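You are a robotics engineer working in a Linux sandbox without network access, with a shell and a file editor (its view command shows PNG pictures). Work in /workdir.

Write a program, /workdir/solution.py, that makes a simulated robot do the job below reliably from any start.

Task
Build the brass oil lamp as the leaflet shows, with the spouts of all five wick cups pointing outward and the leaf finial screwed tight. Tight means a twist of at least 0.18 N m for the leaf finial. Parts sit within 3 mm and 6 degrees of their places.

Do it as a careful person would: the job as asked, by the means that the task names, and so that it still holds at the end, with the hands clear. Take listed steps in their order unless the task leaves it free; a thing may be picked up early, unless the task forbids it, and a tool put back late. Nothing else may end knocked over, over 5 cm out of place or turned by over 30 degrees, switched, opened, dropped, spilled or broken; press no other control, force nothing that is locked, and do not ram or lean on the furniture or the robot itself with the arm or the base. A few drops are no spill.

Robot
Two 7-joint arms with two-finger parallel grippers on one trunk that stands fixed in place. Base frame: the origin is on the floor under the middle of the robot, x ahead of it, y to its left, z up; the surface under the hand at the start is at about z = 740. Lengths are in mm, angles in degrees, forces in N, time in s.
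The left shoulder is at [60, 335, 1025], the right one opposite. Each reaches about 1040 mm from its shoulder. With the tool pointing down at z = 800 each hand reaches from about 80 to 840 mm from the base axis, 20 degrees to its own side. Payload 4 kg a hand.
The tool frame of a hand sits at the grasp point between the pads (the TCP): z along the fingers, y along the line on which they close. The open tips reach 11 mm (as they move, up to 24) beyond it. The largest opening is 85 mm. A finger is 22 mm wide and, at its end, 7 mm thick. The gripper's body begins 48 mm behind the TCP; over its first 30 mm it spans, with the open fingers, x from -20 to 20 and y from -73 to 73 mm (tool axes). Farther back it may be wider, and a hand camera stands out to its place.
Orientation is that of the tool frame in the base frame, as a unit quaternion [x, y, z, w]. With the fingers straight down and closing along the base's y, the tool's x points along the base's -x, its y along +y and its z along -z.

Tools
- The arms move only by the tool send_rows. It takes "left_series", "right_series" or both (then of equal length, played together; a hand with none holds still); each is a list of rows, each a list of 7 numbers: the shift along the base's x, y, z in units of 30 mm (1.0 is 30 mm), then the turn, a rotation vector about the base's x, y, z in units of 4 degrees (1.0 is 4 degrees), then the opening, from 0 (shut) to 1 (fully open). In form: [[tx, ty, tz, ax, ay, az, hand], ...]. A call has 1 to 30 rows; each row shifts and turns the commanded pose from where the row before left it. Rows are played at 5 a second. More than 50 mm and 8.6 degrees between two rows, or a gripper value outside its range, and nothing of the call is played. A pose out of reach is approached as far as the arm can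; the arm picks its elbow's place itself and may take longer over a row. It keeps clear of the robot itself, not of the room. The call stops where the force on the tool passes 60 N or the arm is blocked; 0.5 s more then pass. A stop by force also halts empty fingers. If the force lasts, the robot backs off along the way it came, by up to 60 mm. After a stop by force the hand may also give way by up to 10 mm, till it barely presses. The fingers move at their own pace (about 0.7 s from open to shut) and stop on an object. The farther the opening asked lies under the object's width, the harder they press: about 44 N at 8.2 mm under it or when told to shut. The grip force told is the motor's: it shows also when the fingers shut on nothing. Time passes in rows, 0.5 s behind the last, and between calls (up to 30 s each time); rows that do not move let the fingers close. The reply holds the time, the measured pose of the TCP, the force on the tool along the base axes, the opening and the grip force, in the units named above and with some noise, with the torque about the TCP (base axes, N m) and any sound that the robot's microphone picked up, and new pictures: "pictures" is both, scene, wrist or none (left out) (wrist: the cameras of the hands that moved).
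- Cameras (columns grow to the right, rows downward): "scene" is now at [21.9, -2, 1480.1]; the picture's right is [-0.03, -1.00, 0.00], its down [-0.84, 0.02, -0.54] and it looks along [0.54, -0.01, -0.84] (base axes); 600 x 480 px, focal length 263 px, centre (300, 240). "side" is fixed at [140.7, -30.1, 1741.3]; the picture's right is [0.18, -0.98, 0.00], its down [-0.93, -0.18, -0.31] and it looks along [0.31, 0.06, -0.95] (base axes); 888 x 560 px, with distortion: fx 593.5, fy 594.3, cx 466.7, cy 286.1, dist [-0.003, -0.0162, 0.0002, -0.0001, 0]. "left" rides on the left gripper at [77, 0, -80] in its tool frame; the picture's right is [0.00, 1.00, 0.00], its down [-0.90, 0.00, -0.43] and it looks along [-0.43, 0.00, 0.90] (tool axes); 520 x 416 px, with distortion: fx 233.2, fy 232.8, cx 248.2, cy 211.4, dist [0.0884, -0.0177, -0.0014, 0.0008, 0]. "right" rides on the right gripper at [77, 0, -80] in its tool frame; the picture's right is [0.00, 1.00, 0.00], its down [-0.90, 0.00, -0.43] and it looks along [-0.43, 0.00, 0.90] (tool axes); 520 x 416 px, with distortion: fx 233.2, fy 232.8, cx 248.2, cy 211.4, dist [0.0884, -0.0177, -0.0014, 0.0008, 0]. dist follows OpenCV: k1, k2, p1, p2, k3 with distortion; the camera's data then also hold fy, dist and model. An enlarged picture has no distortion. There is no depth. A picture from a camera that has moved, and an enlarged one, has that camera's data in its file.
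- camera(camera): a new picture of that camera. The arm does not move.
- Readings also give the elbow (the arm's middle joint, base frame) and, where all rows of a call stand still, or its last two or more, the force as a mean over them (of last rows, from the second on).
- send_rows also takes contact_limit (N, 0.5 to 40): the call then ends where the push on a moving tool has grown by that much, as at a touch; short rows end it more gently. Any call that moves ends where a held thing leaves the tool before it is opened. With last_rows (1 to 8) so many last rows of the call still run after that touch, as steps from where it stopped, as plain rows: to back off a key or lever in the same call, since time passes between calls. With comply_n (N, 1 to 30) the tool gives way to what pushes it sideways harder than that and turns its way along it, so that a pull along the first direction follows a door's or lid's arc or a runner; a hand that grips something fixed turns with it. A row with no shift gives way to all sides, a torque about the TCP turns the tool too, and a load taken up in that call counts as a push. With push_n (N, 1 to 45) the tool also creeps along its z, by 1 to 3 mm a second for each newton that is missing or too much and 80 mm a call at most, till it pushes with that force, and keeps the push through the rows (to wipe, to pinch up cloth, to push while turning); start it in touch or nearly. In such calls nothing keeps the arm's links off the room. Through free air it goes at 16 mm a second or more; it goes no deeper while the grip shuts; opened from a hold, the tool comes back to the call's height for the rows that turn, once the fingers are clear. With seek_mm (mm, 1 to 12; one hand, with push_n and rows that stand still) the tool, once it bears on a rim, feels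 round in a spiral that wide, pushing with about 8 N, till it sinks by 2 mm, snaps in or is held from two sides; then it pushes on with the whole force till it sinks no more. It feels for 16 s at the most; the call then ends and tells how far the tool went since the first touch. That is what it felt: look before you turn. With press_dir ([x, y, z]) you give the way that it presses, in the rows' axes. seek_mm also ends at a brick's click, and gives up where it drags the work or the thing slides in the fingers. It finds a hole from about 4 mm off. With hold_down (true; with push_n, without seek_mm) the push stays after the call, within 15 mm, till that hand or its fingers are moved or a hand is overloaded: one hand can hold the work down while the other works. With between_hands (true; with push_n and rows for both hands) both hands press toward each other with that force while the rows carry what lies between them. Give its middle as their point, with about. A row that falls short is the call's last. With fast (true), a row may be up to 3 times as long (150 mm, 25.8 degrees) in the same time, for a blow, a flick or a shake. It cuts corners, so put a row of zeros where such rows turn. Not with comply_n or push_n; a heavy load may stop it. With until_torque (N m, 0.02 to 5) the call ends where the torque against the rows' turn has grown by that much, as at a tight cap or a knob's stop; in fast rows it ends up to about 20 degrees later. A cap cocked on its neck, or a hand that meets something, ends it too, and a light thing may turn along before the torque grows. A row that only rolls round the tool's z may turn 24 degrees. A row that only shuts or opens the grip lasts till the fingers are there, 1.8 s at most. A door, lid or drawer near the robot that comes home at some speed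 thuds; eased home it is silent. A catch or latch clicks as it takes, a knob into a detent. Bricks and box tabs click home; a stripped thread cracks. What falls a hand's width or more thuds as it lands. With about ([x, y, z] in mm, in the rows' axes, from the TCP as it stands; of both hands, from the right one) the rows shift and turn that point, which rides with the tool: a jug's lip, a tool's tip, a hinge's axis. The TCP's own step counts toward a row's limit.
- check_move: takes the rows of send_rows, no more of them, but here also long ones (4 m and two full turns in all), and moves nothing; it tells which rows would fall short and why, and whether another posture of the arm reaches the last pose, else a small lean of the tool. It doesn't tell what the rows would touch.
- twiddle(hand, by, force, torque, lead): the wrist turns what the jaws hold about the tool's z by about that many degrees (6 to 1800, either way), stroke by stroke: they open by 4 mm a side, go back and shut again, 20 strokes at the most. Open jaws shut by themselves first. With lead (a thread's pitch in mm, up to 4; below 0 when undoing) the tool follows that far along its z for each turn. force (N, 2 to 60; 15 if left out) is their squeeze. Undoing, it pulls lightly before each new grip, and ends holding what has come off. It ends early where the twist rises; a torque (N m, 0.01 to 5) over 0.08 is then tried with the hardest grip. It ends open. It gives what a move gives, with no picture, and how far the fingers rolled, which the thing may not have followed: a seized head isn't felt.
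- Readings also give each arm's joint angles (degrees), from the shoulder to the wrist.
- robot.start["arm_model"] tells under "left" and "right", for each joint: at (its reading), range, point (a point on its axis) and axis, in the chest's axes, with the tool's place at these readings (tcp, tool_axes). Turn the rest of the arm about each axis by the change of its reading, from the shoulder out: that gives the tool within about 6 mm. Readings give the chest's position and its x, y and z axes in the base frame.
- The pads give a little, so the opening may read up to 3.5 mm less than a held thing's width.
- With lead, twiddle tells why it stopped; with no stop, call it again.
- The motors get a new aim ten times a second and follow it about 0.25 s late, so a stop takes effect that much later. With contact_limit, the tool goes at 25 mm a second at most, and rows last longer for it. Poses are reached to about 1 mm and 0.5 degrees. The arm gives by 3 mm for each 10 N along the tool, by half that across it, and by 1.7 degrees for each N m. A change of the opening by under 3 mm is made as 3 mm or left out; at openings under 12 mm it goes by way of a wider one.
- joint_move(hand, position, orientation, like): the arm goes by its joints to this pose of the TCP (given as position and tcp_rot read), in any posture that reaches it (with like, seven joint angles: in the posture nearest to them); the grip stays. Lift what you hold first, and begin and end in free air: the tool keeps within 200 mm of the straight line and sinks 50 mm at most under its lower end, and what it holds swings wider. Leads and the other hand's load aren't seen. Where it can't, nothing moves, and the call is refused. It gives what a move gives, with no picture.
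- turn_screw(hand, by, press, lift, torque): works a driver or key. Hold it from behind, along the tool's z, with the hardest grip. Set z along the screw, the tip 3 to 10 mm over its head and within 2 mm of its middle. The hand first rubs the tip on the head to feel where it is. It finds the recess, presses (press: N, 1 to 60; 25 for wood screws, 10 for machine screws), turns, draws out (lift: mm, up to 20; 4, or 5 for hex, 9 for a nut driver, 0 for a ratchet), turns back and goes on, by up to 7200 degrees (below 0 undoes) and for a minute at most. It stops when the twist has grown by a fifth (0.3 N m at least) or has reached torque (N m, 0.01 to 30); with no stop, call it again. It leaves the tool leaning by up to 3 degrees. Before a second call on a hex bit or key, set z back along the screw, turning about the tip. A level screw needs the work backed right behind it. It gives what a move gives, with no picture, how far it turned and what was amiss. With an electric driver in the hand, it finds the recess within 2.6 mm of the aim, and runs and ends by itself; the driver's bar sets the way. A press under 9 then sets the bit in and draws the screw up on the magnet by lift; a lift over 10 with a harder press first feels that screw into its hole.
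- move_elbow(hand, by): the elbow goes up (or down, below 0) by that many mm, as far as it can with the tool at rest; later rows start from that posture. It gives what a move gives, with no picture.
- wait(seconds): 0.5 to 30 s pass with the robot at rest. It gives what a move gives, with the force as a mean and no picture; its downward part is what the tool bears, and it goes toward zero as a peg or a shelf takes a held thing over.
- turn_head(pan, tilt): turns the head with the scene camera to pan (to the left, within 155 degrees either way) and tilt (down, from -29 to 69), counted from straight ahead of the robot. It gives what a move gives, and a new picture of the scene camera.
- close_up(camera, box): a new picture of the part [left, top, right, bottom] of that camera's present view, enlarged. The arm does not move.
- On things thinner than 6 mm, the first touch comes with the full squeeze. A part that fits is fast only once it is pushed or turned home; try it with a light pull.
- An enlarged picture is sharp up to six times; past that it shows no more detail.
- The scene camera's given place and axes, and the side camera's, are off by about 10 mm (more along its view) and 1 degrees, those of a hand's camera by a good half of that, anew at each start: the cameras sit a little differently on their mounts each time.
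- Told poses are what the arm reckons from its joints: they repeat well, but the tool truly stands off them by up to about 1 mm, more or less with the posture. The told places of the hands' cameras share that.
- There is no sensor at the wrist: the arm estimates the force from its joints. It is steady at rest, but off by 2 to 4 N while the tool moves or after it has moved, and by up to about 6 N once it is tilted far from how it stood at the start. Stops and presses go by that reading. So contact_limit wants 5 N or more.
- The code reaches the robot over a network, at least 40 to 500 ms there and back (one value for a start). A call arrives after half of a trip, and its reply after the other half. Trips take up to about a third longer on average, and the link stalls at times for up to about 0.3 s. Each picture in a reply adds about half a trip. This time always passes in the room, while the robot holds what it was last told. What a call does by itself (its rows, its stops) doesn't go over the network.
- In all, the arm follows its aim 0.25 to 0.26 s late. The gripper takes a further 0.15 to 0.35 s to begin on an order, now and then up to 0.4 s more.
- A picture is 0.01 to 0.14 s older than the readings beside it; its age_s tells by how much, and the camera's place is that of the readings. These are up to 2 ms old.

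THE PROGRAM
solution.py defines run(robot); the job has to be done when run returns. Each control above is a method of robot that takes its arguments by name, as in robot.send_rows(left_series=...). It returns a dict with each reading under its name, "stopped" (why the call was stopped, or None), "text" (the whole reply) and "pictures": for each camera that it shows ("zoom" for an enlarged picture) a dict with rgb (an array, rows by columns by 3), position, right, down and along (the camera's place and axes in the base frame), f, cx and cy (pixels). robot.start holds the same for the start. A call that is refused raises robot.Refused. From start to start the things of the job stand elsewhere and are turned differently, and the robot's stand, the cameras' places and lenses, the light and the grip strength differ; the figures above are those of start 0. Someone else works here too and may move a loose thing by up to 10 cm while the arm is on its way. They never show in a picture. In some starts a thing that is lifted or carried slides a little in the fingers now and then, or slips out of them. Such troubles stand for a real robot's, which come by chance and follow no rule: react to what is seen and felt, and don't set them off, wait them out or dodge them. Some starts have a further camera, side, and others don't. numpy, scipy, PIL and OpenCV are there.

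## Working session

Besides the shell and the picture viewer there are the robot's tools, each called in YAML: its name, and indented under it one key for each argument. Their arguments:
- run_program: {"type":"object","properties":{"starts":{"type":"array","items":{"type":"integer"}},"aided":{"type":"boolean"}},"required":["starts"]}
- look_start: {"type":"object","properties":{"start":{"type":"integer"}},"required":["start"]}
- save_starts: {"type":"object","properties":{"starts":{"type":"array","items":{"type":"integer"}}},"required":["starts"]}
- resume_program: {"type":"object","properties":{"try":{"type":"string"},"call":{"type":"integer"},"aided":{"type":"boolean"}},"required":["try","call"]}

Start 0 reads:
t: 0.0
left_position: [520.6, 155.1, 1014.6]
left_tcp_rot: [0.0, 1.0, 0.0, 0.0]
left_ft_force: [0.0, 0.0, 0.0]
left_wrist_torque: [0.0, 0.0, 0.0]
left_opening: 85.1
left_gripper_force: 0.1
left_joint angles: [-0.5, 30.9, -36.0, 76.7, 18.0, 78.0, 144.7]
left_elbow: [273.0, 338.1, 1387.8]
right_position: [409.5, -209.3, 1089.5]
right_tcp_rot: [0.0, 1.0, 0.0, 0.0]
right_ft_force: [0.0, 0.0, 0.0]
right_wrist_torque: [0.0, 0.0, 0.0]
right_opening: 85.1
right_gripper_force: 0.1
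right_joint angles: [-21.9, 13.2, -51.4, 88.6, 10.4, 83.1, 150.1]
right_elbow: [142.0, -371.0, 1436.1]
chest position: [0.1, 0.1, 1024.8]
chest axes: [[1.0, 0.0004, 0.0], [-0.0004, 1.0, 0.0], [0.0, 0.0, 1.0]]
head pan, tilt: [-1.5, 57.2]
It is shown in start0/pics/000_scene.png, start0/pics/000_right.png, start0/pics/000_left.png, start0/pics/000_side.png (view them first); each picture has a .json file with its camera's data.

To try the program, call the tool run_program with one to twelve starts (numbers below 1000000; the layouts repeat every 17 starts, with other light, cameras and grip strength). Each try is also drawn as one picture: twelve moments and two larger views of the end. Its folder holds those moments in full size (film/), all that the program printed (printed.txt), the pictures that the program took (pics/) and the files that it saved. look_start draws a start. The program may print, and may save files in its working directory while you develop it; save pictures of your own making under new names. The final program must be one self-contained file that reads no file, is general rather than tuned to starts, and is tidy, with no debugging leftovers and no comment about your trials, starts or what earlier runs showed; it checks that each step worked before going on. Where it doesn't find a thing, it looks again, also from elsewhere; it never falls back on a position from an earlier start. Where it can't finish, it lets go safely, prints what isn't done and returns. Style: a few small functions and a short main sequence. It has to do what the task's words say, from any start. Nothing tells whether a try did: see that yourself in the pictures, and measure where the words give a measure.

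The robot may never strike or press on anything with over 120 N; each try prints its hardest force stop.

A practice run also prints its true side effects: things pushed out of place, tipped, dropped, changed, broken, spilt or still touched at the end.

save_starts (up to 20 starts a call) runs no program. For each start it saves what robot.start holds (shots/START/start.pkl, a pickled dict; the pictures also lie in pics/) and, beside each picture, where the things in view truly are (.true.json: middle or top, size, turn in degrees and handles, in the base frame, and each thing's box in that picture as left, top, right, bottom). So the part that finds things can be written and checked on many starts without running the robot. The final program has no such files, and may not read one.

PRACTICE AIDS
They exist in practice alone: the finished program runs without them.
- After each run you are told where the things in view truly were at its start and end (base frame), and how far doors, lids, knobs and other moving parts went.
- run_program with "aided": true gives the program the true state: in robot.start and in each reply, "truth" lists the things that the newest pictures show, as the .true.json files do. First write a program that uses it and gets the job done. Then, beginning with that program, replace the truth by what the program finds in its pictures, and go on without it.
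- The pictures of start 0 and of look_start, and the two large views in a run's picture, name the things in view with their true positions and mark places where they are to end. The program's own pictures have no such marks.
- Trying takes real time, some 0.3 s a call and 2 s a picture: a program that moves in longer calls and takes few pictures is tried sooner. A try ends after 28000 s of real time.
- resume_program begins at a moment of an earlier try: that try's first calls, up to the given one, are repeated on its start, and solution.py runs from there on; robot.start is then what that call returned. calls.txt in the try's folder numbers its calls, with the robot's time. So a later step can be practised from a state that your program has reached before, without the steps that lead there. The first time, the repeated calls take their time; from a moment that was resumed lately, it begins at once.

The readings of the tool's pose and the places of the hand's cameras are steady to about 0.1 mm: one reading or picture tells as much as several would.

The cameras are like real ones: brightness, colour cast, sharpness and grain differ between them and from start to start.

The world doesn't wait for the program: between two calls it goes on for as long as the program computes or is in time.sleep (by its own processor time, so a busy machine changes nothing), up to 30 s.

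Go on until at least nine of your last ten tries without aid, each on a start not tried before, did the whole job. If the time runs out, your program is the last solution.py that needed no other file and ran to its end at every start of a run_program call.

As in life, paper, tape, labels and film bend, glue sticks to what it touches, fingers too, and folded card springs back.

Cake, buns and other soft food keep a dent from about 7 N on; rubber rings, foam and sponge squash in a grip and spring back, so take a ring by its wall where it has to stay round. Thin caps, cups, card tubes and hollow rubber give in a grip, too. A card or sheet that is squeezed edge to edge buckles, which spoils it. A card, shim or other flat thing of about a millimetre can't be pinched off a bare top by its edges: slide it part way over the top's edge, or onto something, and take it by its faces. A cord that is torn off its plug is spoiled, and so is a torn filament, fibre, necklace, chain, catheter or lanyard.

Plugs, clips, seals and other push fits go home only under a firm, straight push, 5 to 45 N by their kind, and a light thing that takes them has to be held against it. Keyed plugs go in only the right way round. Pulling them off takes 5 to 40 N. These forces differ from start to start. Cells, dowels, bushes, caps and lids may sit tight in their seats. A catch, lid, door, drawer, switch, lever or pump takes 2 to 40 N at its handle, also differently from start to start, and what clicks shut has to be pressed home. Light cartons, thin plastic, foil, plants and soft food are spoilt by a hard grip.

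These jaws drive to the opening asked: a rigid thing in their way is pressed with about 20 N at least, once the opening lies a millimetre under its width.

```bash
cd /workdir; ls -laR . | head -50; cat start0/pics/*.json; nproc; free -g; python3 -c "import cv2, scipy, numpy; print(cv2.__version__, scipy.__version__, numpy.__version__)"
```

```text
.:
total 16
drwxr-xr-x  4 agent agent 4096 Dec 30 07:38 .
drwxr-xr-x 22 root  root  4096 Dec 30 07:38 ..
drwxr-xr-x  2 agent agent 4096 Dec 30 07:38 pics
drwxr-xr-x  3 agent agent 4096 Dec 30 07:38 start0

./pics:
total 8
drwxr-xr-x 2 agent agent 4096 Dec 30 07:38 .
drwxr-xr-x 4 agent agent 4096 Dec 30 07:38 ..

./start0:
total 12
drwxr-xr-x 3 agent agent 4096 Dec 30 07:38 .
drwxr-xr-x 4 agent agent 4096 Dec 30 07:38 ..
drwxr-xr-x 2 agent agent 4096 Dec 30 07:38 pics

./start0/pics:
total 1628
drwxr-xr-x 2 agent agent   4096 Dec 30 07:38 .
drwxr-xr-x 3 agent agent   4096 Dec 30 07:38 ..
-rw-r--r-- 1 agent agent    270 Jan  1  1970 000_left.json
-rw-r--r-- 1 agent agent 270029 Jan  1  1970 000_left.png
-rw-r--r-- 1 agent agent    273 Jan  1  1970 000_right.json
-rw-r--r-- 1 agent agent 290318 Jan  1  1970 000_right.png
-rw-r--r-- 1 agent agent    192 Jan  1  1970 000_scene.json
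-rw-r--r-- 1 agent agent 442323 Jan  1  1970 000_scene.png
-rw-r--r-- 1 agent agent    275 Jan  1  1970 000_side.json
-rw-r--r-- 1 agent agent 636981 Jan  1  1970 000_side.png
{"position": [443.9, 154.9, 1094.6], "right": [-0.0006, 1.0, -0.0004], "down": [0.9028, 0.0006, 0.43], "along": [0.43, -0.0001, -0.9028], "f": 233.2, "cx": 248.2, "cy": 211.4, "fy": 232.8, "dist": [0.0884, -0.0177, -0.0014, 0.0008, 0], "model": "radial", "age_s": 0.068}{"position": [332.3, -209.4, 1169.4], "right": [-0.0005, 1.0, 0.0005], "down": [0.9027, 0.0003, 0.4301], "along": [0.4301, 0.0006, -0.9027], "f": 233.2, "cx": 248.2, "cy": 211.4, "fy": 232.8, "dist": [0.0884, -0.0177, -0.0014, 0.0008, 0], "model": "radial", "age_s": 0.085}{"position": [21.9, -2.0, 1480.1], "right": [-0.0264, -0.9997, 0.0], "down": [-0.84, 0.0222, -0.5422], "along": [0.542, -0.0143, -0.8403], "f": 262.9, "cx": 300.0, "cy": 240.0, "age_s": 0.091}{"position": [140.7, -30.1, 1741.3], "right": [0.1848, -0.9828, 0.0], "down": [-0.9333, -0.1755, -0.3132], "along": [0.3078, 0.0579, -0.9497], "f": 593.5, "cx": 466.7, "cy": 286.1, "fy": 594.3, "dist": [-0.003, -0.0162, 0.0002, -0.0001, 0], "model": "radial", "age_s": 0.085}2
               total        used        free      shared  buff/cache   available
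Mem:               3           0           3           0           0           3
Swap:              0           0           0
4.12.0 1.16.1 2.3.5
```

View /workdir/start0/pics/000_scene.png

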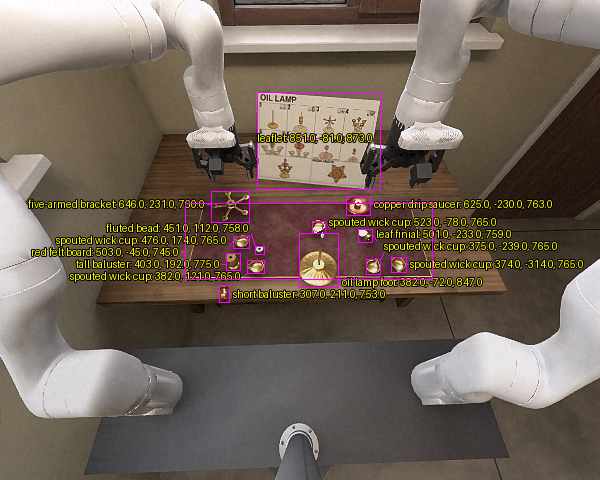

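View /workdir/start0/pics/000_side.png

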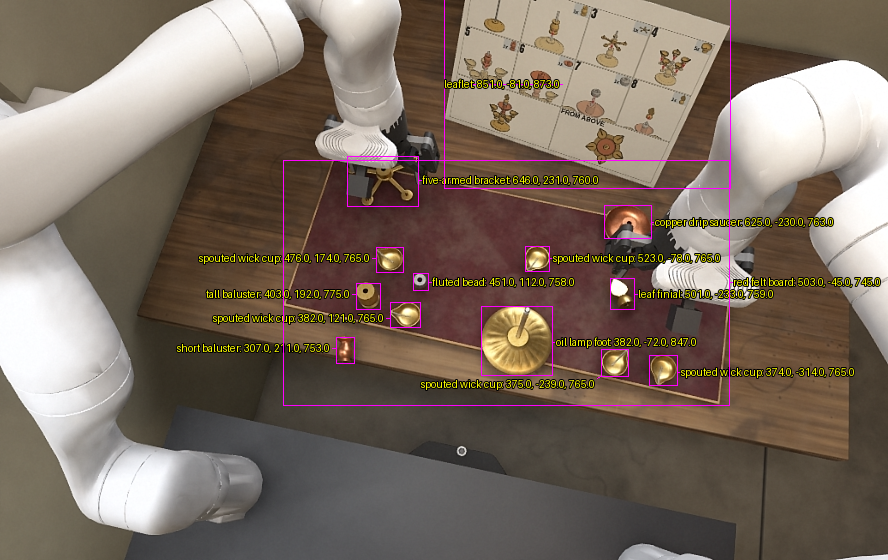

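View /workdir/start0/pics/000_left.png

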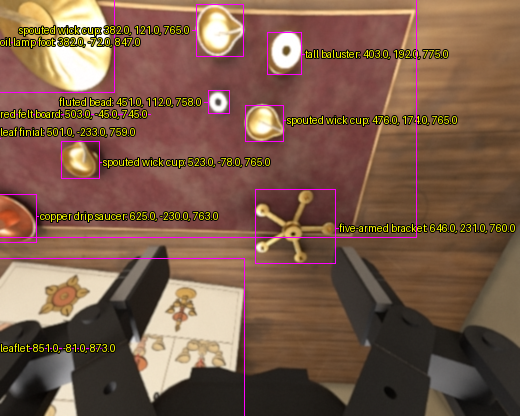

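View /workdir/start0/pics/000_right.png

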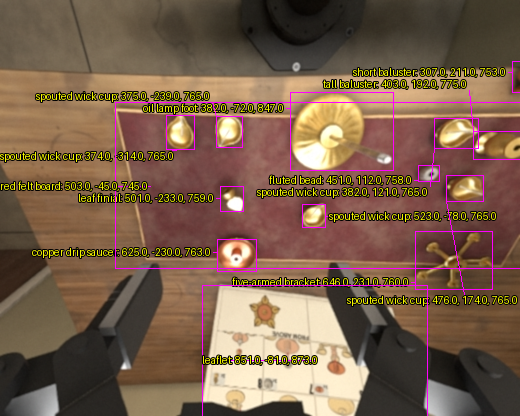

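save_starts:
  starts: [0,1,2,3,4,5,6,7,8,9,10,11,12,13,14,15,16]

```text
shots/0: start.pkl, pics/000_scene.true.json, pics/000_right.true.json, pics/000_left.true.json, pics/000_side.true.json
shots/1: start.pkl, pics/000_scene.true.json, pics/000_right.true.json, pics/000_left.true.json, pics/000_side.true.json
shots/2: start.pkl, pics/000_scene.true.json, pics/000_right.true.json, pics/000_left.true.json, pics/000_side.true.json
shots/3: start.pkl, pics/000_scene.true.json, pics/000_right.true.json, pics/000_left.true.json, pics/000_side.true.json
shots/4: start.pkl, pics/000_scene.true.json, pics/000_right.true.json, pics/000_left.true.json, pics/000_side.true.json
shots/5: start.pkl, pics/000_scene.true.json, pics/000_right.true.json, pics/000_left.true.json, pics/000_side.true.json
shots/6: start.pkl, pics/000_scene.true.json, pics/000_right.true.json, pics/000_left.true.json, pics/000_side.true.json
shots/7: start.pkl, pics/000_scene.true.json, pics/000_right.true.json, pics/000_left.true.json, pics/000_side.true.json
shots/8: start.pkl, pics/000_scene.true.json, pics/000_right.true.json, pics/000_left.true.json, pics/000_side.true.json
shots/9: start.pkl, pics/000_scene.true.json, pics/000_right.true.json, pics/000_left.true.json, pics/000_side.true.json
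shots/10: start.pkl, pics/000_scene.true.json, pics/000_right.true.json, pics/000_left.true.json, pics/000_side.true.json
shots/11: start.pkl, pics/000_scene.true.json, pics/000_right.true.json, pics/000_left.true.json, pics/000_side.true.json
shots/12: start.pkl, pics/000_scene.true.json, pics/000_right.true.json, pics/000_left.true.json, pics/000_side.true.json
shots/13: start.pkl, pics/000_scene.true.json, pics/000_right.true.json, pics/000_left.true.json, pics/000_side.true.json
shots/14: start.pkl, pics/000_scene.true.json, pics/000_right.true.json, pics/000_left.true.json, pics/000_side.true.json
shots/15: start.pkl, pics/000_scene.true.json, pics/000_right.true.json, pics/000_left.true.json, pics/000_side.true.json
shots/16: start.pkl, pics/000_scene.true.json, pics/000_right.true.json, pics/000_left.true.json, pics/000_side.true.json
```

look_start:
  start: 1

```text
t: 0.0
left_position: [422.2, 184.0, 1078.3]
left_tcp_rot: [-0.001, 1.0, 0.0, 0.001]
left_ft_force: [0.0, 0.0, 0.0]
left_wrist_torque: [0.0, 0.0, 0.0]
left_opening: 85.2
left_gripper_force: 0.1
left_joint angles: [3.2, 12.4, -23.5, 87.6, 5.0, 80.9, 152.9]
left_elbow: [148.0, 331.0, 1436.1]
right_position: [410.5, -207.9, 1101.4]
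right_tcp_rot: [0.0, 1.0, 0.0, 0.001]
right_ft_force: [0.0, 0.0, 0.0]
right_wrist_torque: [0.0, 0.0, 0.0]
right_opening: 85.2
right_gripper_force: 0.0
right_joint angles: [-29.6, 17.2, -65.3, 86.3, 15.6, 86.4, 144.2]
right_elbow: [158.9, -397.0, 1428.0]
chest position: [-0.1, 0.4, 1024.8]
chest axes: [[1.0, 0.0, 0.0], [0.0, 1.0, 0.0], [0.0, 0.0, 1.0]]
head pan, tilt: [1.7, 49.2]
pictures: runs/002_start1/pics/000_scene.png, runs/002_start1/pics/000_right.png, runs/002_start1/pics/000_left.png, runs/002_start1/pics/000_side.png
```

```bash
cd /workdir; ls shots/0/pics; cat shots/0/pics/000_scene.true.json; python3 -c "
import pickle
d=pickle.load(open('shots/0/start.pkl','rb'))
for k,v in d.items():
    if k=='pictures':
        for c,p in v.items(): print(c,{a:(b if a!='rgb' else b.shape) for a,b in p.items()})
    else: print(k,v)
"
```

```text
000_left.json
000_left.png
000_left.true.json
000_right.json
000_right.png
000_right.true.json
000_scene.json
000_scene.png
000_scene.true.json
000_side.json
000_side.png
000_side.true.json
{"time_s": 0.0, "things": [{"name": "oil lamp foot", "centre": [382.0, -72.0, 847.0], "size": [120.0, 120.0, 194.0], "yaw": 154.0, "tilt": 0, "foot_top_z": [750.0, 944.0], "box": [299, 233, 338, 287]}, {"name": "tall baluster", "centre": [403.0, 192.0, 775.0], "size": [35.0, 35.0, 50.0], "yaw": -131.0, "tilt": 0, "foot_top_z": [750.0, 800.0], "box": [226, 253, 240, 270]}, {"name": "five-armed bracket", "centre": [646.0, 231.0, 760.0], "size": [140.0, 134.0, 20.0], "yaw": -179.0, "tilt": 0, "foot_top_z": [750.0, 770.0], "box": [211, 191, 249, 222]}, {"name": "short baluster", "centre": [307.0, 211.0, 753.0], "size": [29.0, 29.0, 40.0], "yaw": -75.0, "tilt": 92, "foot_top_z": [733.0, 772.0], "box": [219, 285, 229, 302]}, {"name": "copper drip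 saucer", "centre": [625.0, -230.0, 763.0], "size": [84.0, 80.0, 26.0], "yaw": -6.0, "tilt": 0, "foot_top_z": [750.0, 776.0], "box": [346, 196, 370, 215]}, {"name": "fluted bead", "centre": [451.0, 112.0, 758.0], "size": [27.0, 27.0, 16.0], "yaw": 35.0, "tilt": 0, "foot_top_z": [750.0, 766.0], "box": [255, 246, 264, 254]}, {"name": "spouted wick cup", "centre": [382.0, 121.0, 765.0], "size": [42.0, 50.0, 30.0], "yaw": -176.0, "tilt": 0, "foot_top_z": [750.0, 780.0], "box": [247, 260, 264, 273]}, {"name": "spouted wick cup", "centre": [523.0, -78.0, 765.0], "size": [42.0, 50.0, 30.0], "yaw": -115.0, "tilt": 0, "foot_top_z": [750.0, 780.0], "box": [312, 221, 325, 233]}, {"name": "spouted wick cup", "centre": [374.0, -314.0, 765.0], "size": [42.0, 50.0, 30.0], "yaw": -102.0, "tilt": 0, "foot_top_z": [750.0, 780.0], "box": [391, 257, 406, 272]}, {"name": "spouted wick cup", "centre": [375.0, -239.0, 765.0], "size": [42.0, 50.0, 30.0], "yaw": 56.0, "tilt": 0, "foot_top_z": [750.0, 780.0], "box": [366, 259, 380, 274]}, {"name": "spouted wick cup", "centre": [476.0, 174.0, 765.0], "size": [42.0, 50.0, 30.0], "yaw": 160.0, "tilt": 0, "foot_top_z": [750.0, 780.0], "box": [233, 236, 249, 248]}, {"name": "leaf finial", "centre": [501.0, -233.0, 759.0], "size": [31.0, 26.0, 56.0], "yaw": 118.0, "tilt": 103, "foot_top_z": [740.0, 777.0], "box": [358, 229, 372, 242]}, {"name": "red felt board", "centre": [503.0, -45.0, 745.0], "size": [760.0, 300.0, 10.0], "yaw": -91.0, "tilt": 0, "foot_top_z": [740.0, 750.0], "box": [185, 203, 432, 279]}, {"name": "leaflet", "centre": [851.0, -81.0, 873.0], "size": [420.0, 193.0, 265.0], "yaw": -99.0, "tilt": 0, "foot_top_z": [740.0, 1005.0], "box": [257, 92, 380, 189]}]}stopped None
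text t: 0.0
left_position: [520.6, 155.1, 1014.6]
left_tcp_rot: [0.0, 1.0, 0.0, 0.0]
left_ft_force: [0.0, 0.0, 0.0]
left_wrist_torque: [0.0, 0.0, 0.0]
left_opening: 85.1
left_gripper_force: 0.1
left_joint angles: [-0.5, 30.9, -36.0, 76.7, 18.0, 78.0, 144.7]
left_elbow: [273.0, 338.1, 1387.8]
right_position: [409.5, -209.3, 1089.5]
right_tcp_rot: [0.0, 1.0, 0.0, 0.0]
right_ft_force: [0.0, 0.0, 0.0]
right_wrist_torque: [0.0, 0.0, 0.0]
right_opening: 85.1
right_gripper_force: 0.1
right_joint angles: [-21.9, 13.2, -51.4, 88.6, 10.4, 83.1, 150.1]
right_elbow: [142.0, -371.0, 1436.1]
chest position: [0.1, 0.1, 1024.8]
chest axes: [[1.0, 0.0004, 0.0], [-0.0004, 1.0, 0.0], [0.0, 0.0, 1.0]]
head pan, tilt: [-1.5, 57.2]
t 0.0
left_position [520.6, 155.1, 1014.6]
left_tcp_rot [0.0, 1.0, 0.0, 0.0]
left_ft_force [0.0, 0.0, 0.0]
left_wrist_torque [0.0, 0.0, 0.0]
left_opening 85.1
left_gripper_force 0.1
left_joint angles [-0.5, 30.9, -36.0, 76.7, 18.0, 78.0, 144.7]
left_elbow [273.0, 338.1, 1387.8]
right_position [409.5, -209.3, 1089.5]
right_tcp_rot [0.0, 1.0, 0.0, 0.0]
right_ft_force [0.0, 0.0, 0.0]
right_wrist_torque [0.0, 0.0, 0.0]
right_opening 85.1
right_gripper_force 0.1
right_joint angles [-21.9, 13.2, -51.4, 88.6, 10.4, 83.1, 150.1]
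right_elbow [142.0, -371.0, 1436.1]
chest position [0.1, 0.1, 1024.8]
chest axes [[1.0, 0.0004, 0.0], [-0.0004, 1.0, 0.0], [0.0, 0.0, 1.0]]
head pan, tilt [-1.5, 57.2]
scene {'position': array([  21.9,   -2. , 1480.1]), 'right': array([-0.0264, -0.9997,  0.    ]), 'down': array([-0.84  ,  0.0222, -0.5422]), 'along': array([ 0.542 , -0.0143, -0.8403]), 'f': 262.9, 'cx': 300.0, 'cy': 240.0, 'age_s': 0.091, 'rgb': (480, 600, 3)}
right {'position': array([ 332.3, -209.4, 1169.4]), 'right': array([-5.e-04,  1.e+00,  5.e-04]), 'down': array([9.027e-01, 3.000e-04, 4.301e-01]), 'along': array([ 4.301e-01,  6.000e-04, -9.027e-01]), 'f': 233.2, 'cx': 248.2, 'cy': 211.4, 'fy': 232.8, 'dist': array([ 0.0884, -0.0177, -0.0014,  0.0008,  0.    ]), 'model': 'radial', 'age_s': 0.085, 'rgb': (416, 520, 3)}
left {'position': array([ 443.9,  154.9, 1094.6]), 'right': array([-6.e-04,  1.e+00, -4.e-04]), 'down': array([9.028e-01, 6.000e-04, 4.300e-01]), 'along': array([ 4.300e-01, -1.000e-04, -9.028e-01]), 'f': 233.2, 'cx': 248.2, 'cy': 211.4, 'fy': 232.8, 'dist': array([ 0.0884, -0.0177, -0.0014,  0.0008,  0.    ]), 'model': 'radial', 'age_s': 0.068, 'rgb': (416, 520, 3)}
side {'position': array([ 140.7,  -30.1, 1741.3]), 'right': array([ 0.1848, -0.9828,  0.    ]), 'down': array([-0.9333, -0.1755, -0.3132]), 'along': array([ 0.3078,  0.0579, -0.9497]), 'f': 593.5, 'cx': 466.7, 'cy': 286.1, 'fy': 594.3, 'dist': array([-0.003 , -0.0162,  0.0002, -0.0001,  0.    ]), 'model': 'radial', 'age_s': 0.085, 'rgb': (560, 888, 3)}
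arm_model {'left': {'at': [-0.47, 30.95, -35.99, 76.73, 18.0, 77.95, 144.68], 'range': [[-175.0, 175.0], [-126.0, 126.0], [-175.0, 175.0], [2.0, 145.0], [-175.0, 175.0], [-117.0, 117.0], [-175.0, 175.0]], 'point': [[60.0, 330.0, -128.4], [60.0, 335.4, 0.0], [168.1, 342.6, 180.4], [273.1, 338.3, 362.8], [436.3, 215.3, 321.3], [520.7, 155.2, 299.3], [520.7, 155.0, 131.8]], 'axis': [[0.0, 0.0, -1.0], [-0.0081, 1.0, 0.0], [0.5142, 0.0042, 0.8576], [0.4974, 0.8132, -0.3022], [0.7981, -0.5655, -0.2081], [0.5782, 0.8159, 0.0001], [0.0006, -0.0003, -1.0]], 'slides': [False, False, False, False, False, False, False], 'tcp': [520.8, 155.0, -10.2], 'tool_axes': [[-1.0, 0.0, -0.0006], [0.0, 1.0, -0.0003], [0.0006, -0.0003, -1.0]]}, 'right': {'at': [-21.93, 13.21, -51.37, 88.64, 10.35, 83.08, 150.05], 'range': [[-175.0, 175.0], [-126.0, 126.0], [-175.0, 175.0], [2.0, 145.0], [-175.0, 175.0], [-117.0, 117.0], [-175.0, 175.0]], 'point': [[60.0, -330.0, -128.4], [58.0, -335.0, 0.0], [100.2, -358.9, 204.8], [141.8, -371.3, 410.8], [318.1, -262.5, 387.0], [409.2, -209.9, 374.3], [409.2, -209.6, 206.9]], 'axis': [[0.0, 0.0, 1.0], [0.3734, 0.9277, 0.0], [-0.212, 0.0854, -0.9735], [-0.4724, 0.8631, 0.1786], [-0.8603, -0.4956, 0.1195], [-0.4992, 0.8665, 0.0002], [-0.0008, -0.0007, 1.0]], 'slides': [False, False, False, False, False, False, False], 'tcp': [409.3, -209.5, 64.8], 'tool_axes': [[-1.0, 0.0001, -0.0008], [0.0001, 1.0, 0.0007], [0.0008, 0.0007, -1.0]]}}
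```

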